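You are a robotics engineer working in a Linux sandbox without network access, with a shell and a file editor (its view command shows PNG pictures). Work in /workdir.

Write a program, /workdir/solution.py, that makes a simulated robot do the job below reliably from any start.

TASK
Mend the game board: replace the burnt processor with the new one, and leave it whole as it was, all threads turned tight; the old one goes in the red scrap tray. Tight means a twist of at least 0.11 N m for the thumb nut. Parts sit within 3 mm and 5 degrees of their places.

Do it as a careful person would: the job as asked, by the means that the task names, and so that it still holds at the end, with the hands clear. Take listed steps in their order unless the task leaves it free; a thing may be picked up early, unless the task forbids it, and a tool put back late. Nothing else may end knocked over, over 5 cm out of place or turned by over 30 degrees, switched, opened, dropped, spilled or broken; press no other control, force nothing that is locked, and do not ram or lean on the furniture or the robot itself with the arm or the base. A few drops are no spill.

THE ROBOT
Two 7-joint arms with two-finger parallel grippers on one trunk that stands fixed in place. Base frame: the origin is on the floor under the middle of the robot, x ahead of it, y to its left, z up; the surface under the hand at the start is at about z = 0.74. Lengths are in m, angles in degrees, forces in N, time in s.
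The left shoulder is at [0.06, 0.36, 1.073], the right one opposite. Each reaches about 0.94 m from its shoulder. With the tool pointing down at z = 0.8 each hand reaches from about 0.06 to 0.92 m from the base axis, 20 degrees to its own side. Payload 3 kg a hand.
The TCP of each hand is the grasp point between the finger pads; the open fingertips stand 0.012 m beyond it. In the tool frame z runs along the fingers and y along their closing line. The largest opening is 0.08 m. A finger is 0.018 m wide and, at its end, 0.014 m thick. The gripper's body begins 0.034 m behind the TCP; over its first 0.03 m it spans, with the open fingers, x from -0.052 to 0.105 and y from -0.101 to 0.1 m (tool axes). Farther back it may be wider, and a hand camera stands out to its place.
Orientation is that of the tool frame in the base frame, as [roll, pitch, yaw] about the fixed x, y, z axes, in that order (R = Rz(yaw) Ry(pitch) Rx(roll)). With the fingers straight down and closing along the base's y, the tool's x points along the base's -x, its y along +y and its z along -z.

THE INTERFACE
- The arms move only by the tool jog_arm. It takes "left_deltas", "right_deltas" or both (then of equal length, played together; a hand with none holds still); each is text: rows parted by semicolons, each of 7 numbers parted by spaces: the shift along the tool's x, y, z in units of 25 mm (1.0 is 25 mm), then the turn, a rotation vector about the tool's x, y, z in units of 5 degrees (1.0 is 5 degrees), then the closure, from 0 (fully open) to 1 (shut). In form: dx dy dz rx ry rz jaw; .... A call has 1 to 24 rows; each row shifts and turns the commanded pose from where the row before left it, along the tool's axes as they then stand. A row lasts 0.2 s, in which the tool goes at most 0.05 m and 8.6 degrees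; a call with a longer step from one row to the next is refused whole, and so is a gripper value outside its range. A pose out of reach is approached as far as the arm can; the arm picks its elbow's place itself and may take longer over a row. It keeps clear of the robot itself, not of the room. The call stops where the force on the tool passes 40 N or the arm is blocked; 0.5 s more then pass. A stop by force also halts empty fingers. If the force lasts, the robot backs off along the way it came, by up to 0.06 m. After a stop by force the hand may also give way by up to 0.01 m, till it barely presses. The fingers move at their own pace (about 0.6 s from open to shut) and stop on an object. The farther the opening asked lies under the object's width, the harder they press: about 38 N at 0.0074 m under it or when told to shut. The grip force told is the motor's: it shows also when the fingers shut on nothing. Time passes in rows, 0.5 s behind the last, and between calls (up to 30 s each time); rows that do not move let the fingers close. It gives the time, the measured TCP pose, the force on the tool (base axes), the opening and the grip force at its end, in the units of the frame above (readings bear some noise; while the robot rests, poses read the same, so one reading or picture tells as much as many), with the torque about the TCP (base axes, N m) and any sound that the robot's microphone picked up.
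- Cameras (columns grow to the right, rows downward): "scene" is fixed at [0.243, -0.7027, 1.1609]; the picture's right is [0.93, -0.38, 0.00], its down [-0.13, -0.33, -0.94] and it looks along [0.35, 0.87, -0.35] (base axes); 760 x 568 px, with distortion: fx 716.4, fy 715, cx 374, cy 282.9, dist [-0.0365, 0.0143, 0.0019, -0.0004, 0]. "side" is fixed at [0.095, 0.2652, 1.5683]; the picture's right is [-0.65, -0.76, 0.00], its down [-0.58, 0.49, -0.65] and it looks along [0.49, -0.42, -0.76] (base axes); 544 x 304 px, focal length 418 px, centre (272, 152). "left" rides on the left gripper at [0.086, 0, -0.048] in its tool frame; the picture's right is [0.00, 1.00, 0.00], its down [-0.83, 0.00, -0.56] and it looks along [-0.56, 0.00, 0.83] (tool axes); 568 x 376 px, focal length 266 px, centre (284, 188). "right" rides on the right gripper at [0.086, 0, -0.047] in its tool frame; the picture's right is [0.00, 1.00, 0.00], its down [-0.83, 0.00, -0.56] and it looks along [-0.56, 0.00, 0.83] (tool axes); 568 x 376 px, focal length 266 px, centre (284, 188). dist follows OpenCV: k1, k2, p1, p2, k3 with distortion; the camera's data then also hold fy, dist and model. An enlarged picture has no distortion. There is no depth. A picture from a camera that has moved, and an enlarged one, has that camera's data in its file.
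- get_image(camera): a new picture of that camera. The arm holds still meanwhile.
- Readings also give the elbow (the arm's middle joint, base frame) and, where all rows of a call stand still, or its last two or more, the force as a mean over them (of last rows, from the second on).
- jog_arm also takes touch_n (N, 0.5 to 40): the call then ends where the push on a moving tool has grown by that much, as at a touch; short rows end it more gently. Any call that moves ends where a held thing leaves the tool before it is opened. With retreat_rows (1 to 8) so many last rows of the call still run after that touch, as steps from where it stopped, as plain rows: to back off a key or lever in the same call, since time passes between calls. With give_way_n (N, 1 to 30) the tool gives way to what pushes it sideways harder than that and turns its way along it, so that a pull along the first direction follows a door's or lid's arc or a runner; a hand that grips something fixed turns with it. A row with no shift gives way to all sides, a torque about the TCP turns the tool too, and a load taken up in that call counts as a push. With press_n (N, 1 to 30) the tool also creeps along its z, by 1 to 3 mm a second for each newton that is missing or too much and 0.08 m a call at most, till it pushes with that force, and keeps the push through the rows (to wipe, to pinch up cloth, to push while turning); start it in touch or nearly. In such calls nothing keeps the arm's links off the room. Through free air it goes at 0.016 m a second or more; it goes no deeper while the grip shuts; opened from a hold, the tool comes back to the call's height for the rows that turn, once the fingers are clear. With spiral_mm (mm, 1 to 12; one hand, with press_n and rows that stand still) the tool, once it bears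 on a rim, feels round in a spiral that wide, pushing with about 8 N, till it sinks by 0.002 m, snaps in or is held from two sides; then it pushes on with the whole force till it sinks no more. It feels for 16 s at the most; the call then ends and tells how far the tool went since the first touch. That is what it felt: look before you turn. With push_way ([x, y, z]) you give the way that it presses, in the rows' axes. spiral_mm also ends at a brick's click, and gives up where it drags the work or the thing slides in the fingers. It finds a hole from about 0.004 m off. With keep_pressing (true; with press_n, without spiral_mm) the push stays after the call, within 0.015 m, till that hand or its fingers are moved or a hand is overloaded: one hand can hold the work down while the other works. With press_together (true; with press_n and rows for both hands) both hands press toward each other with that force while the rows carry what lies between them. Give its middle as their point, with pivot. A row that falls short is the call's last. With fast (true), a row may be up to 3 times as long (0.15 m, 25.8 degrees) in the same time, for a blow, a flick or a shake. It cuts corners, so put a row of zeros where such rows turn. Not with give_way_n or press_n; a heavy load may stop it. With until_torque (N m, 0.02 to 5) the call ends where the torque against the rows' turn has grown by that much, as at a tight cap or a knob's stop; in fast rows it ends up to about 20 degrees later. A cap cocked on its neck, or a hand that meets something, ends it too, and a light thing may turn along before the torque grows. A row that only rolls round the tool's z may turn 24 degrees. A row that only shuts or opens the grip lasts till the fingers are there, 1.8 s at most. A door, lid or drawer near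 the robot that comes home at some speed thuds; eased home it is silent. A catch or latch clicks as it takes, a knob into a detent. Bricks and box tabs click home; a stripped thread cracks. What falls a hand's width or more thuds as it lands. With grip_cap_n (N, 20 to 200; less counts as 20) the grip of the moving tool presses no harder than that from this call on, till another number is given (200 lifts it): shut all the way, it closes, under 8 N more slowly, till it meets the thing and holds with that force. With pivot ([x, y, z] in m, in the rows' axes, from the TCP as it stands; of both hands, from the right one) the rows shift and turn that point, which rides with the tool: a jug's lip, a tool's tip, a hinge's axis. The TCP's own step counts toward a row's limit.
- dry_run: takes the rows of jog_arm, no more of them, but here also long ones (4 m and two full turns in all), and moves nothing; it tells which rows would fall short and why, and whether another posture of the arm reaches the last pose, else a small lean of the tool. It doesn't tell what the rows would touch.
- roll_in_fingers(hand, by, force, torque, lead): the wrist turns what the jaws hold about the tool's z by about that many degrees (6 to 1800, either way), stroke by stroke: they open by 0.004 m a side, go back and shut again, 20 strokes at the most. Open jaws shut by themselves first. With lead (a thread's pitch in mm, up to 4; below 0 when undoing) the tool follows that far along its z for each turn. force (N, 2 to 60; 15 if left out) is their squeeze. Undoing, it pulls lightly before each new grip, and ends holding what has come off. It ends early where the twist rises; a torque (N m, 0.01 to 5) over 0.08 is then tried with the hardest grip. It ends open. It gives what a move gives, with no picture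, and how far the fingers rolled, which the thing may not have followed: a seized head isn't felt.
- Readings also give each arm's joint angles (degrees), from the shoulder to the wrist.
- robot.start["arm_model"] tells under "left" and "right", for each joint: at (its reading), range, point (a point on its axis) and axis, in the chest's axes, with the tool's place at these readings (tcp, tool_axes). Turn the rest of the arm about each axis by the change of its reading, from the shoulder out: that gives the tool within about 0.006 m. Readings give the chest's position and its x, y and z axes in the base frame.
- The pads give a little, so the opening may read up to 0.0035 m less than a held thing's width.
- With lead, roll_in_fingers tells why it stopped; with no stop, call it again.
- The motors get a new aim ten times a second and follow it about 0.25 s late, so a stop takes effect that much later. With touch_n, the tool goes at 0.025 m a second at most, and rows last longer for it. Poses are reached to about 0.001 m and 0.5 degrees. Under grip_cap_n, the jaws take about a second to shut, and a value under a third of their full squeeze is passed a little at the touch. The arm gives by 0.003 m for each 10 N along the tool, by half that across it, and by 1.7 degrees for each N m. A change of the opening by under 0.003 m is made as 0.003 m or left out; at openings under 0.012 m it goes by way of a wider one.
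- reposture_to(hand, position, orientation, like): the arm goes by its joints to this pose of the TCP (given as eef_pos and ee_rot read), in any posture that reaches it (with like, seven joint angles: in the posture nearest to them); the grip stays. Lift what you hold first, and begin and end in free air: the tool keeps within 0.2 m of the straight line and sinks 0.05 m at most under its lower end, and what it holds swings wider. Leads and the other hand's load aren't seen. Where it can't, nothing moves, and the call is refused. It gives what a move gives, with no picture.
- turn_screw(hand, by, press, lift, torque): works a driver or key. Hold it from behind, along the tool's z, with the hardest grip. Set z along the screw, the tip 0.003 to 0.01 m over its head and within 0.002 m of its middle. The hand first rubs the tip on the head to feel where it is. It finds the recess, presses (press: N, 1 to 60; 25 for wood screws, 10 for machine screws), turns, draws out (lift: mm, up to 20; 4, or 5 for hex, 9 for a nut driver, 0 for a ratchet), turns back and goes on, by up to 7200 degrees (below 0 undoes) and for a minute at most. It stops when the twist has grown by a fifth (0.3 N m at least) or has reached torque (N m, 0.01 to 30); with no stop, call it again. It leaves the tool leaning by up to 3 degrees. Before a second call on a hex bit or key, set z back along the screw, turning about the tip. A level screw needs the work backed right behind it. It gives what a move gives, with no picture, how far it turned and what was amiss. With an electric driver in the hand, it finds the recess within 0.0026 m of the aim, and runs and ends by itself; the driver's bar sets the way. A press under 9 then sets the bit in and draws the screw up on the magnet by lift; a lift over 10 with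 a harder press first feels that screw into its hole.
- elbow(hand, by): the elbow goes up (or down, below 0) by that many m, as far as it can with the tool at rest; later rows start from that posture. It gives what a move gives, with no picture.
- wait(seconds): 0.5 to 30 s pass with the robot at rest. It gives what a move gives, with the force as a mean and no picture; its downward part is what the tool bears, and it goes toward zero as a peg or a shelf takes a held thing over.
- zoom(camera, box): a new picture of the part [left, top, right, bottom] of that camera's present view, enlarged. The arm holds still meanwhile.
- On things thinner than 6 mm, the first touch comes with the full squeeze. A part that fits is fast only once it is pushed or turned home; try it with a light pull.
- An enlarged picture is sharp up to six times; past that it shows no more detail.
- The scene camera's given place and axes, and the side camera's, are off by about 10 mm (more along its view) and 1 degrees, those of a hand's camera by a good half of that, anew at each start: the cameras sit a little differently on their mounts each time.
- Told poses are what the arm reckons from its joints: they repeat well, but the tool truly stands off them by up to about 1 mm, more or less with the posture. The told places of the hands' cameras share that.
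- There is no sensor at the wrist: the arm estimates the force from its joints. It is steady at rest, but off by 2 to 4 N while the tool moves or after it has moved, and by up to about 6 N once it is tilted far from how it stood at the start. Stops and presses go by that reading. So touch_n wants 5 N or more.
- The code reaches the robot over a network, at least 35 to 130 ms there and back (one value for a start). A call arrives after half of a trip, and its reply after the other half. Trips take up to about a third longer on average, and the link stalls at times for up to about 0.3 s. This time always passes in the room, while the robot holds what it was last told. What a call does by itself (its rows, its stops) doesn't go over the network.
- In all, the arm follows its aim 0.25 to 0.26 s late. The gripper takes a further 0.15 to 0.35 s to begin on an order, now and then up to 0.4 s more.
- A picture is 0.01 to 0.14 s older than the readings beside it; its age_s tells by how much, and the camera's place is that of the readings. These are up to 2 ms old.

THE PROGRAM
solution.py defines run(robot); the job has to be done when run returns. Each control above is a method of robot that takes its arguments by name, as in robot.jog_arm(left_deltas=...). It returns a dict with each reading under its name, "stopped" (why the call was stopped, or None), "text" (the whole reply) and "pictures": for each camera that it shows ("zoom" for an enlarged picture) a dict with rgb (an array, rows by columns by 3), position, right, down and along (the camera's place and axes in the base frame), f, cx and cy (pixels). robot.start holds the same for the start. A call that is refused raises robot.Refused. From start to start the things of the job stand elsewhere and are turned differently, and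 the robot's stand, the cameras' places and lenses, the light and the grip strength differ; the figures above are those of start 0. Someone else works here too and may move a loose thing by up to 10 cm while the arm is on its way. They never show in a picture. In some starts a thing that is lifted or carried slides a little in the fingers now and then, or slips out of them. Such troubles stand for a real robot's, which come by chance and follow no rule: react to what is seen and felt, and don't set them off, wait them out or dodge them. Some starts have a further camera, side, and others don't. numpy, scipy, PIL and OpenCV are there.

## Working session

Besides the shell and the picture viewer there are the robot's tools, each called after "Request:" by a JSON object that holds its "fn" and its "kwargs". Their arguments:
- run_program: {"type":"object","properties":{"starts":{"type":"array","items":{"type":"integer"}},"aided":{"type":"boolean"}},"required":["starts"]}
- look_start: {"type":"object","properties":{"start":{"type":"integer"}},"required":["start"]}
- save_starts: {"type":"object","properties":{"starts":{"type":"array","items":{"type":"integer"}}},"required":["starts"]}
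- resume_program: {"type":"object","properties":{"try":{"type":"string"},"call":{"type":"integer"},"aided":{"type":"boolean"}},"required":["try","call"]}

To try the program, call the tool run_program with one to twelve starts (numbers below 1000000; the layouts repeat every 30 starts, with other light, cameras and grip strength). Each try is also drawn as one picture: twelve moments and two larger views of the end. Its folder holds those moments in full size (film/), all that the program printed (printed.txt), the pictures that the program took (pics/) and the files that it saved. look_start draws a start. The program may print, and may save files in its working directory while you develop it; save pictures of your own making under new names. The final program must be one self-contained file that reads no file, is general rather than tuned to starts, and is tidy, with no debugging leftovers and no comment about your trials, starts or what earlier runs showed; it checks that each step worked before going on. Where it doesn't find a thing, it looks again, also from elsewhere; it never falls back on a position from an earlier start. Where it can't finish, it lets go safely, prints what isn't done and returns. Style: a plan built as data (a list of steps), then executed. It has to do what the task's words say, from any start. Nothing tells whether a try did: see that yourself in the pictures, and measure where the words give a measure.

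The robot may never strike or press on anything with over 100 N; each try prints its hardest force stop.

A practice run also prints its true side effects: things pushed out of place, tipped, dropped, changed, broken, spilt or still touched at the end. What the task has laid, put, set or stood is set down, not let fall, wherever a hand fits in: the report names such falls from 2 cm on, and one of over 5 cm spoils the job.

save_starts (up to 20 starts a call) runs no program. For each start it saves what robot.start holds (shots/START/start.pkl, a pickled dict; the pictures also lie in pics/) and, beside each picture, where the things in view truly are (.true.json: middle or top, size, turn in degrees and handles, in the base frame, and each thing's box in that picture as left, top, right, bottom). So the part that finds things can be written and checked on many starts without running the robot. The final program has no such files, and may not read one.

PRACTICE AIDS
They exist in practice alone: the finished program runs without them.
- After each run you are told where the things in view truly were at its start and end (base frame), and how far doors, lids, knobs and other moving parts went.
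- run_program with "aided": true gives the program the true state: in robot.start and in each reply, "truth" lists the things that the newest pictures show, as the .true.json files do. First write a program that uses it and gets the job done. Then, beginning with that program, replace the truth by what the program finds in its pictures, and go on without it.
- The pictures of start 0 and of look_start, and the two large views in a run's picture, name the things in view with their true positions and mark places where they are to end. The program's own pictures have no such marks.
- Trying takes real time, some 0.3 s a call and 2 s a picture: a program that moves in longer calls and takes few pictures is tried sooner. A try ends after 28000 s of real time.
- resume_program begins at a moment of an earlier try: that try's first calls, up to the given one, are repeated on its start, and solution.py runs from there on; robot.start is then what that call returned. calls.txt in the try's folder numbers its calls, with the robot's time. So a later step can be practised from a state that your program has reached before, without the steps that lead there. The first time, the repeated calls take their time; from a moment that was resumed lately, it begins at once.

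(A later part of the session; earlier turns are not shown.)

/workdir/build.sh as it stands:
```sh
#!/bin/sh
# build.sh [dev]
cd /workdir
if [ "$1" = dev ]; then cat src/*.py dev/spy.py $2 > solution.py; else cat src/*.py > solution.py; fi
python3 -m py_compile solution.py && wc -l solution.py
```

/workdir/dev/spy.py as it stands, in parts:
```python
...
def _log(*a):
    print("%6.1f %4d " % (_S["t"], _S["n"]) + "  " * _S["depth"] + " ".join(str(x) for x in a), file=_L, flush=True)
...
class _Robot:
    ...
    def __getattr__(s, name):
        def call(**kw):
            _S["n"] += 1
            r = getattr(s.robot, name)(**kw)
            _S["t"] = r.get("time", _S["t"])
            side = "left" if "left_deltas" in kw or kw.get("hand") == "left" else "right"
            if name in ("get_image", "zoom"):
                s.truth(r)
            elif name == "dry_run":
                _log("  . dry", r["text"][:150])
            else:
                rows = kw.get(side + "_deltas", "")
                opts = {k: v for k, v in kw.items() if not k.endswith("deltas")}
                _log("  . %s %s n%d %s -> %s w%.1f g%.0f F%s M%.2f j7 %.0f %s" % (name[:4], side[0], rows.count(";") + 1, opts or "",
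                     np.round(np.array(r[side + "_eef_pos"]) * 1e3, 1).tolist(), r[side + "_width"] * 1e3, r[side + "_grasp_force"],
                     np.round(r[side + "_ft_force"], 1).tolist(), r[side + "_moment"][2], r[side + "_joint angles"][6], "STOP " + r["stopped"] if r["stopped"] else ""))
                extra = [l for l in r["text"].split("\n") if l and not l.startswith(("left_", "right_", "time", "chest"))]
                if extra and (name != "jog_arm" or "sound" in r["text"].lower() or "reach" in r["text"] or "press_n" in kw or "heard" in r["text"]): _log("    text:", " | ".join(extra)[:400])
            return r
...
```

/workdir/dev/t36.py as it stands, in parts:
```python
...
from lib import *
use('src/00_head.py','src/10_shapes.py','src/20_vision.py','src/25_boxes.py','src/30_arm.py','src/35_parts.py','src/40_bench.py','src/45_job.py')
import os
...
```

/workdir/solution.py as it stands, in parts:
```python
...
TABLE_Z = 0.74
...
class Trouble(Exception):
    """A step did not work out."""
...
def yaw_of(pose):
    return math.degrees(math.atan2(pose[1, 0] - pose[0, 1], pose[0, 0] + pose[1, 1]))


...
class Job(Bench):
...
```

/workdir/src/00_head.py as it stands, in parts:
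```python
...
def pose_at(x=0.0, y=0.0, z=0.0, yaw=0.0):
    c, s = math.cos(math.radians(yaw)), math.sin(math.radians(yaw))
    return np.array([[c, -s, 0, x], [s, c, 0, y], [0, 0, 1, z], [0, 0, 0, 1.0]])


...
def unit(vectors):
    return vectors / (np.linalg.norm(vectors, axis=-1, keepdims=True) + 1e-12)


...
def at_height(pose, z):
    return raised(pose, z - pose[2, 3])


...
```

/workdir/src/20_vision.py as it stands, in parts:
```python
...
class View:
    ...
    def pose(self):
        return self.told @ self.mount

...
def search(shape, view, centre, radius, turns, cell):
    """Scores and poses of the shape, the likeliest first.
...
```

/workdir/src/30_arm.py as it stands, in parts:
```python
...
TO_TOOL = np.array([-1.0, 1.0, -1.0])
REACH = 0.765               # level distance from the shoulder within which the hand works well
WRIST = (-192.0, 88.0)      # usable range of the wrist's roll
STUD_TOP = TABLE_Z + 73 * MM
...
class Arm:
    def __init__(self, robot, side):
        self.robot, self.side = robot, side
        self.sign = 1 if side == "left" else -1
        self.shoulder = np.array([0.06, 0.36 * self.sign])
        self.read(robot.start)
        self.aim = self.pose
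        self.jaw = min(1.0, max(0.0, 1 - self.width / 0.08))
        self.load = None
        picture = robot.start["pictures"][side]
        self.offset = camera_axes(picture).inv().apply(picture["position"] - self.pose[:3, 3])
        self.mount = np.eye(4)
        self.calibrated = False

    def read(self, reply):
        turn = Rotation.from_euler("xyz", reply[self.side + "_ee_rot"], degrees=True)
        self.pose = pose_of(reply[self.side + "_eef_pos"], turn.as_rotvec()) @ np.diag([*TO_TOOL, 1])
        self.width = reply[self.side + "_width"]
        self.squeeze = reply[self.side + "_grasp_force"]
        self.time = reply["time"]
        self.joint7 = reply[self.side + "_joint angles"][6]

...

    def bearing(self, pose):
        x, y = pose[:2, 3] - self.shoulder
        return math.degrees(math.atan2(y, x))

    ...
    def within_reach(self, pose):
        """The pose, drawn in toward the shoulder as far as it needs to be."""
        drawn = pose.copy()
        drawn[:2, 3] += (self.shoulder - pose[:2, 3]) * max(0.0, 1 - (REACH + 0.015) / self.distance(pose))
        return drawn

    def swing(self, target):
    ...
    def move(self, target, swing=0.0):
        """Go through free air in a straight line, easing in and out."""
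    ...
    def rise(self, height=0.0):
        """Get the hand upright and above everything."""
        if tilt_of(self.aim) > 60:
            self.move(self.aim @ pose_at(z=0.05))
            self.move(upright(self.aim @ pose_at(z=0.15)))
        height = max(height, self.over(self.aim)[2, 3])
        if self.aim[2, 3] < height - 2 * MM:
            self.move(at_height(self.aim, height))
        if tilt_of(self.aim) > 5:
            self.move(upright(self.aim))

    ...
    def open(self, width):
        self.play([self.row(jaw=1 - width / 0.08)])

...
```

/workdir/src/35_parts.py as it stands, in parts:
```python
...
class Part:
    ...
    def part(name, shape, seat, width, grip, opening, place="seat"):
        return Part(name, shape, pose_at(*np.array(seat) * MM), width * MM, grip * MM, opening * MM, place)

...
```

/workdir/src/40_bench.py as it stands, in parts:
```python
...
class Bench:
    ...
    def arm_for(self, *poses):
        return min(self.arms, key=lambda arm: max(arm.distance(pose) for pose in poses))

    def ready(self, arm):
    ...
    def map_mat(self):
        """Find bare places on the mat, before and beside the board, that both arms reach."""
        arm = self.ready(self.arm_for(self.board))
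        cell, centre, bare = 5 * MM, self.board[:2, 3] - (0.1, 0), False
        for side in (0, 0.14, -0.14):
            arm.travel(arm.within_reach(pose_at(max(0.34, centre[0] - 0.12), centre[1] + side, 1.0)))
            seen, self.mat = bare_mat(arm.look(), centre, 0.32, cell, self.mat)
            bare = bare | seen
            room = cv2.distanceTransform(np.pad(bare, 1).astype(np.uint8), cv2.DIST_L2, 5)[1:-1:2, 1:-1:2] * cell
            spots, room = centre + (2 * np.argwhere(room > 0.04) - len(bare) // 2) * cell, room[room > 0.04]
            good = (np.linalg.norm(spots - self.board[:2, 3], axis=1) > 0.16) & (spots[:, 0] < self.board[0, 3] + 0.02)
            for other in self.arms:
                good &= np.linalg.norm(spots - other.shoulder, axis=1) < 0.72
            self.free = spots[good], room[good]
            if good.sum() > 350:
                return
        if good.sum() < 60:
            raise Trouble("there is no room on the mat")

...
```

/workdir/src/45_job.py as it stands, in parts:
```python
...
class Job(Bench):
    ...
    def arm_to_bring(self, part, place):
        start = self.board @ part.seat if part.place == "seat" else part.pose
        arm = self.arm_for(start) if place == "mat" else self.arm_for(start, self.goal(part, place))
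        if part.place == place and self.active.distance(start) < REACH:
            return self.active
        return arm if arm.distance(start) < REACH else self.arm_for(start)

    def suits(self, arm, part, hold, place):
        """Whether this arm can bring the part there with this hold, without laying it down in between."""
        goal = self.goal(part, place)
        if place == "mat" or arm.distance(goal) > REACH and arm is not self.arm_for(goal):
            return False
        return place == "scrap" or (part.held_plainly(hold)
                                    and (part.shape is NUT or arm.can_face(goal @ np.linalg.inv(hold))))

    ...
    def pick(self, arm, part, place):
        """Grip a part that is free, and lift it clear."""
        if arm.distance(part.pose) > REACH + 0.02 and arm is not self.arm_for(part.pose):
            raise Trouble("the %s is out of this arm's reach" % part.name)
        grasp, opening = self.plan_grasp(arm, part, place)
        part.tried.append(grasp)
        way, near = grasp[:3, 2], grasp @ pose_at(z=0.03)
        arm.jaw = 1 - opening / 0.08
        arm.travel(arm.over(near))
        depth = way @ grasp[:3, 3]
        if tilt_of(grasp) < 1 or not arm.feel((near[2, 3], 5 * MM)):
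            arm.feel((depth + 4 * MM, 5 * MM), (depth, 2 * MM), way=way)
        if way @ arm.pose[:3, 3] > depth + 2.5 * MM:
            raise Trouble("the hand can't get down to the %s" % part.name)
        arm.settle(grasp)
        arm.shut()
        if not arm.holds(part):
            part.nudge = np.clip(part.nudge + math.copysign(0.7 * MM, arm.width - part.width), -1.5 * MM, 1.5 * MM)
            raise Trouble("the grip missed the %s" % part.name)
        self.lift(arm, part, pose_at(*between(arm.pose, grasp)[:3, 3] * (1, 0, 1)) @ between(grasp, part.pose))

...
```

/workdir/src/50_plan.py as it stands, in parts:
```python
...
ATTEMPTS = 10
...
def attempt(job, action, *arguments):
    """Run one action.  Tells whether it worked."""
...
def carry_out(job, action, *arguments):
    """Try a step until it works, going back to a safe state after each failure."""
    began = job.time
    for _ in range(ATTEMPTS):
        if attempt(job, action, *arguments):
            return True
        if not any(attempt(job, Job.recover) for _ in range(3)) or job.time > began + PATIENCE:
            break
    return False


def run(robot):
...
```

Request:
{"fn": "resume_program", "kwargs": {"try": "025_start141", "call": 328}}

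```text
start 141: the program ran to its end; ended at 526 s after 59 calls; force stops 0; side effects: none; picture: runs/026_start141/film.png
truly, at the start (base frame, m): game board middle [0.457, -0.155, 0.776], turned -93.0 degrees; heat sink middle [0.458, -0.135, 0.775], turned -93.0 degrees; cooling fan middle [0.458, -0.135, 0.792], turned -93.0 degrees; fan guard middle [0.458, -0.135, 0.803], turned -93.0 degrees; new processor middle [0.545, -0.406, 0.756], turned -58.0 degrees; thumb nut middle [0.44, -0.114, 0.811], turned -93.0 degrees; thumb nut middle [0.477, -0.157, 0.811], turned -93.0 degrees; burnt processor middle [0.458, -0.135, 0.761], turned -93.0 degrees; game scrap top [0.553, 0.116, 0.744], turned -78.0 degrees; red scrap tray middle [0.553, 0.116, 0.755], turned -78.0 degrees; pink spares tray middle [0.545, -0.406, 0.755], turned -58.0 degrees; game board leaflet middle [0.739, -0.238, 0.873], turned -88.0 degrees; yellow cloth middle [0.589, 0.387, 0.756], its own corners [[0.565, 0.455, 0.741], [0.514, 0.372, 0.741], [0.644, 0.267, 0.741], [0.684, 0.445, 0.741]], 34% lying open; orange t-shirt middle [0.599, -0.63, 0.77], its own corners (two of the hem, then the upper outer ends) [[0.521, -0.609, 0.742], [0.588, -0.659, 0.745], [0.586, -0.715, 0.741], [0.543, -0.541, 0.741]], the middle of its top edge [0.696, -0.655, 0.749], 18% lying open
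truly, at the end (base frame, m): game board middle [0.456, -0.156, 0.776], turned -93.0 degrees; heat sink middle [0.307, -0.296, 0.75], turned -93.0 degrees; cooling fan middle [0.32, 0.004, 0.747], turned -93.0 degrees; fan guard middle [0.308, -0.205, 0.743], turned -93.0 degrees; new processor middle [0.456, -0.136, 0.761], turned -93.0 degrees; thumb nut middle [0.416, 0.035, 0.745], turned -91.0 degrees; thumb nut middle [0.308, -0.075, 0.745], turned 156.0 degrees; burnt processor middle [0.554, 0.115, 0.748], turned -77.0 degrees; game scrap top [0.553, 0.116, 0.744], turned -78.0 degrees; teal handheld middle [0.52, 0.56, 0.749], turned 0.0 degrees; yellow cloth middle [0.589, 0.387, 0.756], its own corners [[0.565, 0.455, 0.741], [0.514, 0.372, 0.741], [0.644, 0.267, 0.741], [0.684, 0.445, 0.741]], 34% lying open; pink spares tray middle [0.545, -0.406, 0.755], turned -58.0 degrees; brown mailer right lid wing middle [0.547, 0.704, 0.741], turned to 0.0 degrees (shut 90.0, open 0.0); brown mailer right back ear middle [0.46, 0.693, 0.741], turned to 0.0 degrees (shut 90.0, open 0.0); brown mailer right inner wall middle [0.376, 0.619, 0.741], turned to 0.0 degrees (shut 90.0, open 0.0); brown mailer right outer wall middle [0.376, 0.685, 0.741], turned to -0.0 degrees (shut 90.0, open 0.0)
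truly, parts that move: brown mailer right lid wing turns from 90 (shut) to 0 (open) degrees: 0 at the start, 0 to 0 on the way, 0 at the end; brown mailer right back ear turns from 90 (shut) to 0 (open) degrees: 0 at the start, 0 to 0 on the way, 0 at the end; brown mailer right inner wall turns from 90 (shut) to 0 (open) degrees: 0 at the start, 0 to 0 on the way, 0 at the end; brown mailer right outer wall turns from 90 (shut) to 0 (open) degrees: -0 at the start, -0 to -0 on the way, -0 at the end; brown mailer lid turns from 90 (shut) to 0 (open) degrees: -0 at the start, -0 to -0 on the way, -0 at the end
[0.3098, -0.2965, 0.8449] [-43.0, -70.6, 90.6, 173.7, 88.3, 70.8, -36.1] [-0.1021, -0.096, 1.177]
x 0.26 -- -- -- -- -- -- -- --
x 0.28 -- -- -- -- -- -- -- --
x 0.3 -- -- -- -- -- -- -- --
x 0.32 ok ok -- -- -- -- -- --
x 0.34 ok ok ok ok ok ok -- --
x 0.36 ok ok ok ok ok ok ok ok
x 0.38 ok ok ok ok ok ok ok ok
jog_arm [0.3097, -0.2965, 0.8449] [179.9, -0.2, 179.8] [-43.0, -70.6, 90.6, 173.7, 88.3, 70.8, -36.1] | right hand out of reach, approached as far as the arm can: row 1 (row 1: joint 4 at its end (1 is at the shoulder); short by 0.025 m and 0.0 degrees) right joints allow a turn about the tool's z of: [150.0, -170.0]
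!! a pose is out of the right arm's reach
jog_arm [0.3083, -0.2965, 0.8447] [-180.0, -0.2, 179.8] [-42.5, -75.3, 91.9, 173.9, 90.2, 75.3, -36.0] | right hand out of reach, approached as far as the arm can: row 1 (row 1: joint 4 at its end (1 is at the shoulder); short by 0.022 m and 0.0 degrees) right joints allow a turn about the tool's z of: [150.0, -170.0]
!! a pose is out of the right arm's reach
jog_arm [0.3102, -0.2959, 0.8679] [-179.8, -0.4, 179.8] [-41.9, -92.8, 90.1, 173.7, 90.0, 93.0, -35.5] | right hand out of reach, approached as far as the arm can: row 2 (row 2: the arm would meet the robot's body; short by 0.015 m and 0.0 degrees) right joints allow a turn about the tool's z of: [150.0, -170.0]
!! a pose is out of the right arm's reach
```

```bash
cd /workdir; python3 - <<'EOF'
def sub(p,a,b,n=1):
    s=open(p).read(); assert s.count(a)==n,(p,a,s.count(a)); open(p,'w').write(s.replace(a,b))
A,B,J,P='src/30_arm.py','src/40_bench.py','src/45_job.py','src/50_plan.py'
sub(A,'''REACH = 0.765               # level distance from the shoulder within which the hand works well
''','''NEAR, REACH = 0.295, 0.765  # level distances from the shoulder between which the hand works well
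''')
sub(A,'''        self.calibrated = False
''','''        self.calibrated = False
        self.setbacks = 0       # in the present step
''')
sub(A,'''    def bearing(self, pose):
''','''    def strain(self, pose):
        """The distance, with a place too near to the shoulder counted as that much too far."""
        distance = self.distance(pose)
        return distance if distance > NEAR else REACH + NEAR - distance

    def bearing(self, pose):
''')
sub(A,'''        """The pose, drawn in toward the shoulder as far as it needs to be."""
        drawn = pose.copy()
        drawn[:2, 3] += (self.shoulder - pose[:2, 3]) * max(0.0, 1 - (REACH + 0.015) / self.distance(pose))
        return drawn
''','''        """The pose, moved toward the shoulder or away from it as far as it needs to be."""
        distance = self.distance(pose)
        shift = np.clip(distance, NEAR + 0.015, REACH + 0.015) - distance
        return pose_at(*unit(pose[:2, 3] - self.shoulder) * shift) @ pose
''')
sub(A,'''            self.move(at_height(self.aim, height))
''','''            above = at_height(self.aim, height)
            self.move(self.within_reach(above) if self.distance(above) < NEAR else above)
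''')
sub(B,'''        return min(self.arms, key=lambda arm: max(arm.distance(pose) for pose in poses))
''','''        """The arm that reaches the poses best.  Where both do, they take turns after every three setbacks."""
        strain = {arm: max(arm.strain(pose) for pose in poses) for arm in self.arms}
        return min(self.arms, key=lambda arm: (max(strain[arm], REACH), arm.setbacks // 3, strain[arm]))
''')
sub(B,'''                good &= np.linalg.norm(spots - other.shoulder, axis=1) < 0.72
''','''                distances = np.linalg.norm(spots - other.shoulder, axis=1)
                good &= (distances > NEAR + 0.06) & (distances < REACH - 0.045)
''')
sub(J,'self.active.distance(start)','self.active.strain(start)')
sub(J,'arm.distance(start)','arm.strain(start)')
sub(J,'arm.distance(goal)','arm.strain(goal)')
sub(J,'arm.distance(part.pose)','arm.strain(part.pose)')
sub(P,'''    began = job.time
    for _ in range(ATTEMPTS):
        if attempt(job, action, *arguments):
            return True
''','''    began = job.time
    for arm in job.arms:
        arm.setbacks = 0
    for _ in range(ATTEMPTS):
        if attempt(job, action, *arguments):
            return True
        if job.active:
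            job.active.setbacks += 1
''')
EOF
grep -n "\.distance(" src/*.py; ./build.sh; grep -h "free_spot" runs/02[234]_start*/log.txt | python3 -c "
import sys,re,math
r=[]
for l in sys.stdin:
    m=re.search(r'=> \(([-\d.]+) ([-\d.]+)',l); x,y=float(m.group(1)),float(m.group(2)); r.append((round(math.hypot(x-60,abs(y)-360)),x,y))
print(sorted(r)[:14],len(r), min(v[1] for v in r))"; grep -h " free " runs/02[234]_start*/log.txt | awk '{print $NF}' | sort -n | head -8 | tr '\n' ' '
```

```text
src/30_arm.py:51:        distance = self.distance(pose)
src/30_arm.py:72:        distance = self.distance(pose)
src/30_arm.py:161:            self.move(self.within_reach(above) if self.distance(above) < NEAR else above)
1708 solution.py
[(268, 318.0, -286.2), (317, 340.8, -212.2), (317, 351.5, 236.6), (339, 385.5, -266.4), (343, 392.1, 276.2), (348, 390.8, -252.2), (349, 396.6, 268.6), (349, 396.6, 268.6), (349, 396.6, 268.6), (358, 396.3, -238.6), (359, 355.7, -156.3), (360, 326.6, 118.6), (360, 326.6, 118.6), (367, 414.7, 266.2)] 207 318.0
153 165 222 262 282 288 298 379 
```

```bash
cd /workdir; cat > dev/inject3.py <<'EOF'


# ======================= development only: parts near a shoulder, and a step that keeps failing
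_free_spot = Job.free_spot
_near = {"heat sink": (0.318, 0.29), "second nut": (0.335, 0.385)}
def _close(self, part, wanted):
    if self.board[0, 3] > 0.465 and part.name in _near:
        x, y = _near.pop(part.name)
        return pose_at(x, y * self.active.sign, TABLE_Z, yaw_of(self.board))
    return _free_spot(self, part, wanted)
Job.free_spot = _close
_pick = Job.pick
_fail = {"fan": 3}
def _failing(self, arm, part, place):
    if place == "seat" and self.board[0, 3] > 0.465 and _fail.get(part.name):
        _fail[part.name] -= 1
        raise Trouble("(forced, %s)" % arm.side)
    return _pick(self, arm, part, place)
Job.pick = _failing
EOF
python3 - <<'EOF'
p='/workdir/dev/spy.py'
s=open(p).read()
if 'POSTURE' not in s:
    s=s.replace('''                extra = [l for l''','''                if abs(r[side + "_joint angles"][2]) > 45: _log("    POSTURE", r[side + "_joint angles"])
                extra = [l for l''')
    open(p,'w').write(s)
EOF
./build.sh dev dev/inject3.py
```

```text
1841 solution.py
```

Request:
{"fn": "run_program", "kwargs": {"starts": [171,201,175,180,181,182,190,191], "aided": true}}

```text
start 171: the program ran to its end; ended at 841 s after 556 calls; force stops 0; side effects: none; picture: runs/027_start171/film.png
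truly, at the start (base frame, m): game board middle [0.457, -0.155, 0.776], turned -93.0 degrees; heat sink middle [0.458, -0.135, 0.775], turned -93.0 degrees; cooling fan middle [0.458, -0.135, 0.792], turned -93.0 degrees; fan guard middle [0.458, -0.135, 0.803], turned -93.0 degrees; new processor middle [0.545, -0.406, 0.756], turned -58.0 degrees; thumb nut middle [0.44, -0.114, 0.811], turned -93.0 degrees; thumb nut middle [0.477, -0.157, 0.811], turned -93.0 degrees; game scrap top [0.553, 0.116, 0.744], turned -78.0 degrees; red scrap tray middle [0.553, 0.116, 0.755], turned -78.0 degrees; pink spares tray middle [0.545, -0.406, 0.755], turned -58.0 degrees; game board leaflet middle [0.739, -0.238, 0.873], turned -88.0 degrees; orange t-shirt middle [0.599, -0.63, 0.77], its own corners (two of the hem, then the upper outer ends) [[0.521, -0.609, 0.742], [0.588, -0.659, 0.745], [0.586, -0.715, 0.741], [0.543, -0.541, 0.741]], the middle of its top edge [0.696, -0.655, 0.749], 18% lying open; yellow cloth middle [0.589, 0.387, 0.756], its own corners [[0.565, 0.455, 0.741], [0.514, 0.372, 0.741], [0.644, 0.267, 0.741], [0.684, 0.445, 0.741]], 34% lying open
truly, at the end (base frame, m): game board middle [0.458, -0.155, 0.776], turned -94.0 degrees; heat sink middle [0.459, -0.135, 0.775], turned -94.0 degrees; cooling fan middle [0.458, -0.135, 0.792], turned -94.0 degrees; fan guard middle [0.459, -0.136, 0.803], turned -94.0 degrees; new processor middle [0.458, -0.135, 0.761], turned -94.0 degrees; thumb nut middle [0.44, -0.114, 0.811], turned -169.0 degrees; thumb nut middle [0.478, -0.156, 0.811], turned -6.0 degrees; burnt processor middle [0.553, 0.117, 0.748], turned -78.0 degrees; game scrap top [0.553, 0.116, 0.744], turned -78.0 degrees; orange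 t-shirt middle [0.599, -0.63, 0.77], its own corners (two of the hem, then the upper outer ends) [[0.521, -0.609, 0.742], [0.588, -0.659, 0.745], [0.586, -0.715, 0.741], [0.543, -0.541, 0.741]], the middle of its top edge [0.696, -0.655, 0.749], 18% lying open; teal handheld middle [0.52, 0.56, 0.749], turned 0.0 degrees; yellow cloth middle [0.589, 0.387, 0.756], its own corners [[0.565, 0.455, 0.741], [0.514, 0.372, 0.741], [0.644, 0.267, 0.741], [0.684, 0.445, 0.741]], 34% lying open; pink spares tray middle [0.545, -0.406, 0.755], turned -58.0 degrees; brown mailer right lid wing middle [0.547, 0.704, 0.741], turned to 0.0 degrees (shut 90.0, open 0.0); brown mailer right back ear middle [0.46, 0.693, 0.741], turned to 0.0 degrees (shut 90.0, open 0.0); game board leaflet middle [0.739, -0.238, 0.873], turned -88.0 degrees
truly, parts that move: brown mailer right lid wing turns from 90 (shut) to 0 (open) degrees: 0 at the start, 0 to 0 on the way, 0 at the end; brown mailer right back ear turns from 90 (shut) to 0 (open) degrees: 0 at the start, 0 to 0 on the way, 0 at the end; brown mailer lid turns from 90 (shut) to 0 (open) degrees: -0 at the start, -0 to -0 on the way, -0 at the end; brown mailer right inner wall turns from 90 (shut) to 0 (open) degrees: 0 at the start, 0 to 0 on the way, 0 at the end; brown mailer tuck flap turns from 90 (shut) to 0 (open) degrees: -0 at the start, -0 to -0 on the way, -0 at the end; brown mailer back wall turns from 90 (shut) to 0 (open) degrees: -0 at the start, -0 to -0 on the way, -0 at the end
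The board is mended.
sim time 841, calls 556

start 201: the program ran to its end; ended at 858 s after 543 calls; force stops 0; side effects: none; picture: runs/027_start201/film.png
truly, at the start (base frame, m): game board middle [0.457, -0.156, 0.776], turned -94.0 degrees; heat sink middle [0.458, -0.136, 0.775], turned -93.0 degrees; cooling fan middle [0.458, -0.135, 0.792], turned -93.0 degrees; fan guard middle [0.458, -0.135, 0.803], turned -93.0 degrees; new processor middle [0.545, -0.407, 0.756], turned -58.0 degrees; thumb nut middle [0.44, -0.114, 0.811], turned -94.0 degrees; thumb nut middle [0.477, -0.157, 0.811], turned -94.0 degrees; burnt processor middle [0.458, -0.136, 0.761], turned -94.0 degrees; game scrap top [0.553, 0.115, 0.744], turned -78.0 degrees; pink spares tray middle [0.545, -0.407, 0.755], turned -58.0 degrees; orange t-shirt middle [0.598, -0.63, 0.77], its own corners (two of the hem, then the upper outer ends) [[0.521, -0.61, 0.742], [0.588, -0.659, 0.745], [0.586, -0.716, 0.741], [0.543, -0.541, 0.741]], the middle of its top edge [0.696, -0.655, 0.749], 18% lying open; game board leaflet middle [0.738, -0.239, 0.873], turned -88.0 degrees; red scrap tray middle [0.553, 0.115, 0.755], turned -78.0 degrees
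truly, at the end (base frame, m): game board middle [0.456, -0.155, 0.776], turned -93.0 degrees; heat sink middle [0.456, -0.135, 0.774], turned -93.0 degrees; cooling fan middle [0.457, -0.136, 0.792], turned -93.0 degrees; fan guard middle [0.457, -0.135, 0.802], turned -93.0 degrees; new processor middle [0.456, -0.135, 0.761], turned -93.0 degrees; thumb nut middle [0.438, -0.114, 0.811], turned -152.0 degrees; thumb nut middle [0.476, -0.157, 0.811], turned -170.0 degrees; burnt processor middle [0.556, 0.115, 0.748], turned -78.0 degrees; game scrap top [0.553, 0.115, 0.744], turned -78.0 degrees; orange t-shirt middle [0.598, -0.63, 0.77], its own corners (two of the hem, then the upper outer ends) [[0.521, -0.61, 0.742], [0.588, -0.659, 0.745], [0.586, -0.716, 0.741], [0.543, -0.541, 0.741]], the middle of its top edge [0.696, -0.655, 0.749], 18% lying open; yellow cloth middle [0.59, 0.386, 0.756], its own corners [[0.565, 0.455, 0.741], [0.514, 0.372, 0.741], [0.644, 0.267, 0.741], [0.684, 0.445, 0.741]], 34% lying open; pink spares tray middle [0.545, -0.407, 0.755], turned -58.0 degrees; game board leaflet middle [0.738, -0.239, 0.873], turned -88.0 degrees; mailer leaflet middle [0.829, 0.81, 0.873], turned -90.0 degrees
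truly, parts that move: brown mailer right inner wall turns from 90 (shut) to 0 (open) degrees: 0 at the start, 0 to 0 on the way, 0 at the end
The board is mended.
sim time 858, calls 543

start 175: the program ran to its end; ended at 441 s after 240 calls; force stops 0; side effects: none; picture: runs/027_start175/film.png
truly, at the start (base frame, m): game board middle [0.488, -0.122, 0.776], turned -32.0 degrees; heat sink middle [0.471, -0.112, 0.775], turned -32.0 degrees; cooling fan middle [0.471, -0.112, 0.792], turned -32.0 degrees; fan guard middle [0.471, -0.112, 0.803], turned -32.0 degrees; new processor middle [0.605, -0.356, 0.756], turned -85.0 degrees; thumb nut middle [0.443, -0.118, 0.811], turned -32.0 degrees; thumb nut middle [0.499, -0.106, 0.811], turned -32.0 degrees; game scrap top [0.601, 0.23, 0.744], turned -94.0 degrees; pink spares tray middle [0.605, -0.356, 0.755], turned -85.0 degrees; red scrap tray middle [0.601, 0.23, 0.755], turned -94.0 degrees; orange t-shirt middle [0.649, -0.58, 0.77], its own corners (two of the hem, then the upper outer ends) [[0.571, -0.559, 0.742], [0.638, -0.609, 0.745], [0.636, -0.665, 0.741], [0.593, -0.491, 0.741]], the middle of its top edge [0.746, -0.605, 0.749], 18% lying open; game board leaflet middle [0.857, -0.098, 0.873], turned -79.0 degrees; dust washer middle [0.9, -0.152, 1.307], turned -90.0 degrees
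truly, at the end (base frame, m): game board middle [0.487, -0.123, 0.776], turned -32.0 degrees; heat sink middle [0.318, -0.29, 0.75], turned -32.0 degrees; cooling fan middle [0.36, 0.049, 0.747], turned -32.0 degrees; fan guard middle [0.481, 0.059, 0.743], turned -32.0 degrees; new processor middle [0.605, -0.356, 0.756], turned -85.0 degrees; thumb nut middle [0.411, -0.263, 0.745], turned -55.0 degrees; thumb nut middle [0.335, -0.385, 0.745], turned -55.0 degrees; burnt processor middle [0.47, -0.112, 0.761], turned -32.0 degrees; game scrap top [0.601, 0.23, 0.744], turned -94.0 degrees; orange t-shirt middle [0.649, -0.58, 0.77], its own corners (two of the hem, then the upper outer ends) [[0.571, -0.559, 0.742], [0.638, -0.609, 0.745], [0.636, -0.665, 0.741], [0.593, -0.491, 0.741]], the middle of its top edge [0.746, -0.605, 0.749], 18% lying open; yellow cloth middle [0.639, 0.437, 0.756], its own corners [[0.615, 0.505, 0.741], [0.564, 0.422, 0.741], [0.694, 0.317, 0.741], [0.734, 0.495, 0.741]], 34% lying open; teal handheld middle [0.57, 0.61, 0.749], turned 0.0 degrees; pink spares tray middle [0.605, -0.356, 0.755], turned -85.0 degrees; brown mailer right inner wall middle [0.426, 0.67, 0.741], turned to 0.0 degrees (shut 90.0, open 0.0); brown mailer right back ear middle [0.51, 0.743, 0.741], turned to 0.0 degrees (shut 90.0, open 0.0); brown mailer right lid wing middle [0.597, 0.754, 0.741], turned to 0.0 degrees (shut 90.0, open 0.0)
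truly, parts that move: brown mailer right inner wall turns from 90 (shut) to 0 (open) degrees: 0 at the start, 0 to 0 on the way, 0 at the end; brown mailer right back ear turns from 90 (shut) to 0 (open) degrees: 0 at the start, 0 to 0 on the way, 0 at the end; brown mailer right lid wing turns from 90 (shut) to 0 (open) degrees: 0 at the start, 0 to 0 on the way, 0 at the end; brown mailer right wall top turns from 90 (shut) to 0 (open) degrees: 0 at the start, 0 to 0 on the way, 0 at the end; brown mailer right outer wall turns from 90 (shut) to 0 (open) degrees: -0 at the start, -0 to -0 on the way, -0 at the end
  trouble: a pose is out of the left arm's reach
  trouble: a pose is out of the left arm's reach
  trouble: a pose is out of the left arm's reach
  trouble: a pose is out of the left arm's reach
  trouble: a pose is out of the left arm's reach
  trouble: a pose is out of the left arm's reach
  trouble: a pose is out of the left arm's reach
  trouble: a pose is out of the left arm's reach
  trouble: a pose is out of the left arm's reach
  trouble: a pose is out of the left arm's reach
Not done: put the burnt processor in the scrap tray; put in the new processor; put on the heat sink; put on the fan; put on the fan guard; screw the first nut tight; screw the second nut tight; make sure that the first nut is still tight; take the hands away
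sim time 441, calls 240

start 180: the program ran to its end; ended at 939 s after 606 calls; force stops 0; side effects: none; picture: runs/027_start180/film.png
truly, at the start (base frame, m): game board middle [0.487, -0.018, 0.776], turned -90.0 degrees; heat sink middle [0.487, 0.002, 0.775], turned -90.0 degrees; cooling fan middle [0.486, 0.002, 0.792], turned -90.0 degrees; fan guard middle [0.486, 0.003, 0.803], turned -90.0 degrees; new processor middle [0.6, -0.255, 0.756], turned -66.0 degrees; thumb nut middle [0.467, 0.022, 0.811], turned -90.0 degrees; thumb nut middle [0.507, -0.018, 0.811], turned -90.0 degrees; burnt processor middle [0.487, 0.002, 0.761], turned -90.0 degrees; game scrap top [0.587, 0.248, 0.744], turned -109.0 degrees; red scrap tray middle [0.587, 0.248, 0.755], turned -109.0 degrees; pink spares tray middle [0.6, -0.255, 0.755], turned -66.0 degrees; game board leaflet middle [0.824, -0.03, 0.873], turned -78.0 degrees; yellow cloth middle [0.64, 0.486, 0.756], its own corners [[0.615, 0.555, 0.741], [0.564, 0.472, 0.741], [0.694, 0.367, 0.741], [0.734, 0.545, 0.741]], 34% lying open
truly, at the end (base frame, m): game board middle [0.485, -0.017, 0.776], turned -90.0 degrees; heat sink middle [0.486, 0.003, 0.775], turned -91.0 degrees; cooling fan middle [0.486, 0.003, 0.792], turned -90.0 degrees; fan guard middle [0.485, 0.003, 0.802], turned -90.0 degrees; new processor middle [0.485, 0.003, 0.761], turned -90.0 degrees; thumb nut middle [0.465, 0.023, 0.811], turned 31.0 degrees; thumb nut middle [0.505, -0.017, 0.811], turned -144.0 degrees; burnt processor middle [0.589, 0.247, 0.748], turned -109.0 degrees; game scrap top [0.587, 0.248, 0.744], turned -109.0 degrees; orange t-shirt middle [0.648, -0.53, 0.77],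 its own corners (two of the hem, then the upper outer ends) [[0.571, -0.51, 0.742], [0.638, -0.559, 0.745], [0.636, -0.616, 0.741], [0.593, -0.441, 0.741]], the middle of its top edge [0.746, -0.555, 0.749], 18% lying open; yellow cloth middle [0.64, 0.486, 0.756], its own corners [[0.615, 0.555, 0.741], [0.564, 0.472, 0.741], [0.694, 0.367, 0.741], [0.734, 0.545, 0.741]], 34% lying open; pink spares tray middle [0.6, -0.255, 0.755], turned -66.0 degrees; red scrap tray middle [0.587, 0.248, 0.755], turned -109.0 degrees
truly, parts that move: brown mailer right inner wall turns from 90 (shut) to 0 (open) degrees: 0 at the start, 0 to 0 on the way, 0 at the end
  trouble: (forced, left)
  trouble: (forced, left)
  trouble: (forced, left)
The board is mended.
sim time 939, calls 606

start 181: the program ran to its end; ended at 1004 s after 628 calls; force stops 0; side effects: none; picture: runs/027_start181/film.png
truly, at the start (base frame, m): game board middle [0.496, -0.065, 0.776], turned -122.0 degrees; heat sink middle [0.507, -0.048, 0.775], turned -122.0 degrees; cooling fan middle [0.506, -0.048, 0.792], turned -122.0 degrees; fan guard middle [0.507, -0.048, 0.803], turned -122.0 degrees; new processor middle [0.604, -0.427, 0.756], turned -85.0 degrees; thumb nut middle [0.5, -0.021, 0.811], turned -122.0 degrees; thumb nut middle [0.513, -0.076, 0.811], turned -122.0 degrees; burnt processor middle [0.507, -0.048, 0.761], turned -122.0 degrees; game scrap top [0.608, 0.19, 0.744], turned -86.0 degrees; red scrap tray middle [0.608, 0.19, 0.755], turned -86.0 degrees; yellow cloth middle [0.639, 0.387, 0.756], its own corners [[0.615, 0.455, 0.741], [0.564, 0.372, 0.741], [0.694, 0.267, 0.741], [0.734, 0.445, 0.741]], 34% lying open; pink spares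 tray middle [0.604, -0.427, 0.755], turned -85.0 degrees; game board leaflet middle [0.846, -0.207, 0.873], turned -90.0 degrees
truly, at the end (base frame, m): game board middle [0.496, -0.067, 0.776], turned -122.0 degrees; heat sink middle [0.505, -0.05, 0.775], turned -123.0 degrees; cooling fan middle [0.506, -0.05, 0.792], turned -123.0 degrees; fan guard middle [0.506, -0.05, 0.802], turned -122.0 degrees; new processor middle [0.506, -0.049, 0.761], turned -123.0 degrees; thumb nut middle [0.5, -0.022, 0.811], turned 124.0 degrees; thumb nut middle [0.513, -0.077, 0.811], turned 103.0 degrees; burnt processor middle [0.609, 0.189, 0.748], turned -84.0 degrees; game scrap top [0.608, 0.19, 0.744], turned -86.0 degrees; teal handheld middle [0.57, 0.56, 0.749], turned 0.0 degrees; orange t-shirt middle [0.649, -0.63, 0.77], its own corners (two of the hem, then the upper outer ends) [[0.571, -0.609, 0.742], [0.638, -0.659, 0.745], [0.636, -0.715, 0.741], [0.593, -0.541, 0.741]], the middle of its top edge [0.746, -0.655, 0.749], 18% lying open; pink spares tray middle [0.604, -0.427, 0.755], turned -85.0 degrees; yellow cloth middle [0.639, 0.387, 0.756], its own corners [[0.615, 0.455, 0.741], [0.564, 0.372, 0.741], [0.694, 0.267, 0.741], [0.734, 0.445, 0.741]], 34% lying open; brown mailer right inner wall middle [0.426, 0.62, 0.741], turned to 0.0 degrees (shut 90.0, open 0.0); brown mailer right lid wing middle [0.597, 0.704, 0.741], turned to 0.0 degrees (shut 90.0, open 0.0); brown mailer right back ear middle [0.51, 0.693, 0.741], turned to 0.0 degrees (shut 90.0, open 0.0)
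truly, parts that move: brown mailer right inner wall turns from 90 (shut) to 0 (open) degrees: 0 at the start, 0 to 0 on the way, 0 at the end; brown mailer right lid wing turns from 90 (shut) to 0 (open) degrees: 0 at the start, 0 to 0 on the way, 0 at the end; brown mailer right back ear turns from 90 (shut) to 0 (open) degrees: 0 at the start, 0 to 0 on the way, 0 at the end; brown mailer right outer wall turns from 90 (shut) to 0 (open) degrees: -0 at the start, -0 to -0 on the way, -0 at the end; brown mailer lid turns from 90 (shut) to 0 (open) degrees: -0 at the start, -0 to -0 on the way, -0 at the end
  trouble: (forced, right)
  trouble: (forced, right)
  trouble: (forced, right)
  trouble: the second nut has shifted in the fingers
The board is mended.
sim time 1004, calls 628

start 182: the program ran to its end; ended at 1382 s after 864 calls; force stops 0; side effects: none; picture: runs/027_start182/film.png
truly, at the start (base frame, m): game board middle [0.517, 0.113, 0.776], turned -56.0 degrees; heat sink middle [0.506, 0.129, 0.775], turned -56.0 degrees; cooling fan middle [0.506, 0.129, 0.792], turned -56.0 degrees; fan guard middle [0.506, 0.129, 0.803], turned -56.0 degrees; new processor middle [0.548, -0.216, 0.756], turned -111.0 degrees; thumb nut middle [0.478, 0.135, 0.811], turned -56.0 degrees; thumb nut middle [0.534, 0.124, 0.811], turned -56.0 degrees; burnt processor middle [0.506, 0.129, 0.761], turned -56.0 degrees; game scrap top [0.565, 0.336, 0.744], turned -100.0 degrees; red scrap tray middle [0.565, 0.336, 0.755], turned -100.0 degrees; pink spares tray middle [0.548, -0.216, 0.755], turned -111.0 degrees; yellow cloth middle [0.589, 0.537, 0.756], its own corners [[0.565, 0.605, 0.741], [0.514, 0.522, 0.741], [0.644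, 0.417, 0.741], [0.684, 0.595, 0.741]], 34% lying open; game board leaflet middle [0.837, 0.139, 0.873], turned -86.0 degrees
truly, at the end (base frame, m): game board middle [0.518, 0.115, 0.776], turned -57.0 degrees; heat sink middle [0.508, 0.131, 0.776], turned -58.0 degrees; cooling fan middle [0.507, 0.131, 0.793], turned -58.0 degrees; fan guard middle [0.506, 0.131, 0.803], turned -58.0 degrees; new processor middle [0.508, 0.131, 0.761], turned -57.0 degrees; thumb nut middle [0.48, 0.137, 0.811], turned -83.0 degrees; thumb nut middle [0.535, 0.125, 0.814], turned 15.0 degrees; burnt processor middle [0.563, 0.335, 0.748], turned -96.0 degrees; game scrap top [0.565, 0.336, 0.744], turned -100.0 degrees; orange t-shirt middle [0.599, -0.48, 0.77], its own corners (two of the hem, then the upper outer ends) [[0.521, -0.459, 0.742], [0.588, -0.509, 0.745], [0.586, -0.565, 0.741], [0.543, -0.391, 0.741]], the middle of its top edge [0.696, -0.505, 0.749], 18% lying open; yellow cloth middle [0.589, 0.537, 0.756], its own corners [[0.565, 0.605, 0.741], [0.514, 0.522, 0.741], [0.644, 0.417, 0.741], [0.684, 0.595, 0.741]], 34% lying open; red scrap tray middle [0.565, 0.336, 0.755], turned -100.0 degrees; pink spares tray middle [0.548, -0.216, 0.755], turned -111.0 degrees
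truly, parts that move: brown mailer right inner wall turns from 90 (shut) to 0 (open) degrees: 0 at the start, 0 to 0 on the way, 0 at the end
  trouble: (forced, left)
  trouble: (forced, left)
  trouble: (forced, left)
  trouble: the second nut doesn't come tight
  trouble: the second nut doesn't come free
  trouble: the second nut doesn't come tight
  trouble: the second nut doesn't come tight
  trouble: the second nut doesn't come tight
  trouble: the second nut doesn't come tight
  trouble: the second nut doesn't come tight
  trouble: the second nut doesn't come tight
  trouble: the second nut doesn't come tight
  trouble: the second nut doesn't come tight
Not done: screw the second nut tight; make sure that the first nut is still tight; take the hands away
sim time 1382, calls 864

start 190: the program ran to its end; ended at 954 s after 610 calls; force stops 0; side effects: none; picture: runs/027_start190/film.png
truly, at the start (base frame, m): game board middle [0.496, 0.055, 0.776], turned -144.0 degrees; heat sink middle [0.512, 0.066, 0.775], turned -144.0 degrees; cooling fan middle [0.512, 0.067, 0.792], turned -144.0 degrees; fan guard middle [0.513, 0.067, 0.803], turned -144.0 degrees; new processor middle [0.605, -0.261, 0.756], turned -77.0 degrees; thumb nut middle [0.517, 0.094, 0.811], turned -144.0 degrees; thumb nut middle [0.508, 0.038, 0.811], turned -144.0 degrees; burnt processor middle [0.512, 0.066, 0.761], turned -144.0 degrees; game scrap top [0.601, 0.296, 0.744], turned -89.0 degrees; pink spares tray middle [0.605, -0.261, 0.755], turned -77.0 degrees; red scrap tray middle [0.601, 0.296, 0.755], turned -89.0 degrees; orange t-shirt middle [0.649, -0.48, 0.77], its own corners (two of the hem, then the upper outer ends) [[0.571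, -0.459, 0.742], [0.638, -0.509, 0.745], [0.636, -0.565, 0.741], [0.593, -0.391, 0.741]], the middle of its top edge [0.746, -0.505, 0.749], 18% lying open; game board leaflet middle [0.875, 0.019, 0.873], turned -99.0 degrees
truly, at the end (base frame, m): game board middle [0.496, 0.055, 0.776], turned -144.0 degrees; heat sink middle [0.513, 0.066, 0.775], turned -145.0 degrees; cooling fan middle [0.513, 0.066, 0.792], turned -145.0 degrees; fan guard middle [0.513, 0.067, 0.802], turned -144.0 degrees; new processor middle [0.512, 0.067, 0.761], turned -144.0 degrees; thumb nut middle [0.517, 0.094, 0.811], turned -66.0 degrees; thumb nut middle [0.508, 0.038, 0.811], turned -120.0 degrees; burnt processor middle [0.601, 0.295, 0.748], turned -90.0 degrees; game scrap top [0.601, 0.296, 0.744], turned -89.0 degrees; orange t-shirt middle [0.649, -0.48, 0.77], its own corners (two of the hem, then the upper outer ends) [[0.571, -0.459, 0.742], [0.638, -0.509, 0.745], [0.636, -0.565, 0.741], [0.593, -0.391, 0.741]], the middle of its top edge [0.746, -0.505, 0.749], 18% lying open; yellow cloth middle [0.639, 0.537, 0.756], its own corners [[0.615, 0.605, 0.741], [0.564, 0.522, 0.741], [0.694, 0.417, 0.741], [0.734, 0.595, 0.741]], 34% lying open; teal handheld middle [0.57, 0.71, 0.749], turned 0.0 degrees; red scrap tray middle [0.601, 0.296, 0.755], turned -89.0 degrees; pink spares tray middle [0.605, -0.261, 0.755], turned -77.0 degrees; brown mailer right inner wall middle [0.426, 0.77, 0.741], turned to 0.0 degrees (shut 90.0, open 0.0); brown mailer right wall top middle [0.426, 0.802, 0.741], turned to 0.0 degrees (shut 90.0, open 0.0)
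truly, parts that move: brown mailer right back ear turns from 90 (shut) to 0 (open) degrees: 0 at the start, 0 to 0 on the way, 0 at the end; brown mailer right lid wing turns from 90 (shut) to 0 (open) degrees: 0 at the start, 0 to 0 on the way, 0 at the end; brown mailer right inner wall turns from 90 (shut) to 0 (open) degrees: 0 at the start, 0 to 0 on the way, 0 at the end; brown mailer right wall top turns from 90 (shut) to 0 (open) degrees: 0 at the start, 0 to 0 on the way, 0 at the end
  trouble: (forced, right)
  trouble: (forced, right)
  trouble: (forced, right)
  trouble: the second nut has shifted in the fingers
The board is mended.
sim time 954, calls 610

start 191: the program ran to its end; ended at 958 s after 631 calls; force stops 0; side effects: none; picture: runs/027_start191/film.png
truly, at the start (base frame, m): game board middle [0.52, -0.096, 0.776], turned -105.0 degrees; heat sink middle [0.526, -0.077, 0.775], turned -105.0 degrees; cooling fan middle [0.526, -0.077, 0.792], turned -105.0 degrees; fan guard middle [0.526, -0.077, 0.803], turned -105.0 degrees; new processor middle [0.608, -0.37, 0.756], turned -97.0 degrees; thumb nut middle [0.512, -0.052, 0.811], turned -105.0 degrees; thumb nut middle [0.54, -0.101, 0.811], turned -105.0 degrees; game scrap top [0.593, 0.202, 0.744], turned -82.0 degrees; pink spares tray middle [0.608, -0.37, 0.755], turned -97.0 degrees; red scrap tray middle [0.593, 0.202, 0.755], turned -82.0 degrees; game board leaflet middle [0.832, -0.185, 0.873], turned -75.0 degrees; yellow cloth middle [0.64, 0.386, 0.756], its own corners [[0.615, 0.455, 0.741], [0.564, 0.372, 0.741], [0.694, 0.267, 0.741], [0.734, 0.445, 0.741]], 34% lying open
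truly, at the end (base frame, m): game board middle [0.517, -0.096, 0.776], turned -104.0 degrees; heat sink middle [0.522, -0.077, 0.775], turned -104.0 degrees; cooling fan middle [0.523, -0.077, 0.792], turned -104.0 degrees; fan guard middle [0.522, -0.076, 0.802], turned -104.0 degrees; new processor middle [0.523, -0.077, 0.761], turned -104.0 degrees; thumb nut middle [0.508, -0.052, 0.811], turned -170.0 degrees; thumb nut middle [0.537, -0.101, 0.811], turned -133.0 degrees; burnt processor middle [0.595, 0.203, 0.748], turned -84.0 degrees; game scrap top [0.593, 0.202, 0.744], turned -82.0 degrees; teal handheld middle [0.57, 0.56, 0.749], turned 0.0 degrees; orange t-shirt middle [0.648, -0.63, 0.77], its own corners (two of the hem, then the upper outer ends) [[0.571, -0.61, 0.742], [0.638, -0.659, 0.745], [0.636, -0.716, 0.741], [0.593, -0.541, 0.741]], the middle of its top edge [0.746, -0.655, 0.749], 18% lying open; yellow cloth middle [0.64, 0.386, 0.756], its own corners [[0.615, 0.455, 0.741], [0.564, 0.372, 0.741], [0.694, 0.267, 0.741], [0.734, 0.445, 0.741]], 34% lying open; pink spares tray middle [0.608, -0.37, 0.755], turned -97.0 degrees; brown mailer right inner wall middle [0.426, 0.619, 0.741], turned to 0.0 degrees (shut 90.0, open 0.0); brown mailer right wall top middle [0.426, 0.652, 0.741], turned to 0.0 degrees (shut 90.0, open 0.0); brown mailer right outer wall middle [0.426, 0.684, 0.741], turned to -0.0 degrees (shut 90.0, open 0.0)
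truly, parts that move: brown mailer right inner wall turns from 90 (shut) to 0 (open) degrees: 0 at the start, 0 to 0 on the way, 0 at the end; brown mailer right wall top turns from 90 (shut) to 0 (open) degrees: 0 at the start, 0 to 0 on the way, 0 at the end; brown mailer right outer wall turns from 90 (shut) to 0 (open) degrees: -0 at the start, -0 to -0 on the way, -0 at the end; brown mailer right front ear turns from 90 (shut) to 0 (open) degrees: -0 at the start, -0 to -0 on the way, -0 at the end
  trouble: the second nut slipped out of the hand
  trouble: the new processor slipped out of the hand
  trouble: (forced, right)
  trouble: (forced, right)
  trouble: (forced, right)
The board is mended.
sim time 958, calls 631
```

```bash
cd /workdir; echo == 175; grep -n -m1 -B22 -A3 "!! .*out of the left" runs/027_start175/log.txt | grep -v "TRUTH\|fit \|spot_board\|find BOARD" | sed 's/   */ /g' | cut -c1-260; grep "text:.*reach" runs/027_start175/log.txt | tail -2 | sed 's/   */ /g' | cut -c1-300; grep -c POSTURE runs/027_start*/log.txt
```

```text
== 175
723- 416.8 223 board (469.7 -112.1 740.0 y58.0 t0.0) mount [-0.23 -1.16 -0.6 0.46 0.21 0.01]
724- 416.8 223 locate left <heat sink mat>
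725- 416.8 223 see_standing left <heat sink mat>
726- 422.2 224 . jog_ l n19 -> [318.4, -289.5, 845.0] w80.0 g0 F[0.2, 0.0, 2.4] M0.02 j7 75 
727- 423.1 225 . jog_ l n1 -> [318.1, -289.8, 845.0] w80.0 g0 F[-0.2, 0.3, 1.8] M0.01 j7 75 
728- 423.1 226 spot left view226 <heat sink mat> 0.7400
729- 423.1 226 find SINK view226 [ 0.318 -0.29 ] 0.1300 0.7400 => [[(317.6 -289.9 740.0 y57.9 t0.0) 0.9000]] cpu0.2
730- 423.1 226 examine left view226 <heat sink mat> (317.6 -289.9 740.0 y57.9 t0.0) [0.02 0.02 0.001 0.005 0.005 0.349]
732- 423.1 227 examine => (317.6 -289.9 740.0 y57.8 t0.2)
733- 423.1 227 spot => (317.6 -289.9 740.0 y57.8 t0.0)
734- 423.1 227 see_standing => True
735- 423.1 227 located <heat sink mat> (317.6 -289.9 740.0 y57.8 t0.0)
736- 423.1 227 bring burnt processor scrap
737- 425.4 228 . jog_ l n7 -> [318.0, -289.5, 1007.2] w80.0 g0 F[-1.3, -1.0, 0.4] M0.03 j7 73 
738- 425.4 228 text: left hand out of reach, approached as far as the arm can: row 6 (row 6: the arm would meet the other arm; short by 0.024 m and 0.0 degrees) | left joints allow a turn about the tool's z of: [300.0, -50.0]
739: 425.4 228 !! bring Trouble a pose is out of the left arm's reach
740- 425.4 228 recover 
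741- 425.4 228 feel [1.0072 0.0040]
742- 425.4 228 feel => False
 432.2 236 text: left hand out of reach, approached as far as the arm can: row 1 (row 1: the arm would meet the other arm; short by 0.017 m and 0.0 degrees) | left joints allow a turn about the tool's z of: [300.0, -50.0]
 433.0 237 text: left hand out of reach, approached as far as the arm can: row 1 (row 1: the arm would meet the other arm; short by 0.017 m and 0.0 degrees) | left joints allow a turn about the tool's z of: [300.0, -50.0]
runs/027_start171/log.txt:8
runs/027_start175/log.txt:76
runs/027_start180/log.txt:362
runs/027_start181/log.txt:253
runs/027_start182/log.txt:414
runs/027_start190/log.txt:343
runs/027_start191/log.txt:300
runs/027_start201/log.txt:8
```

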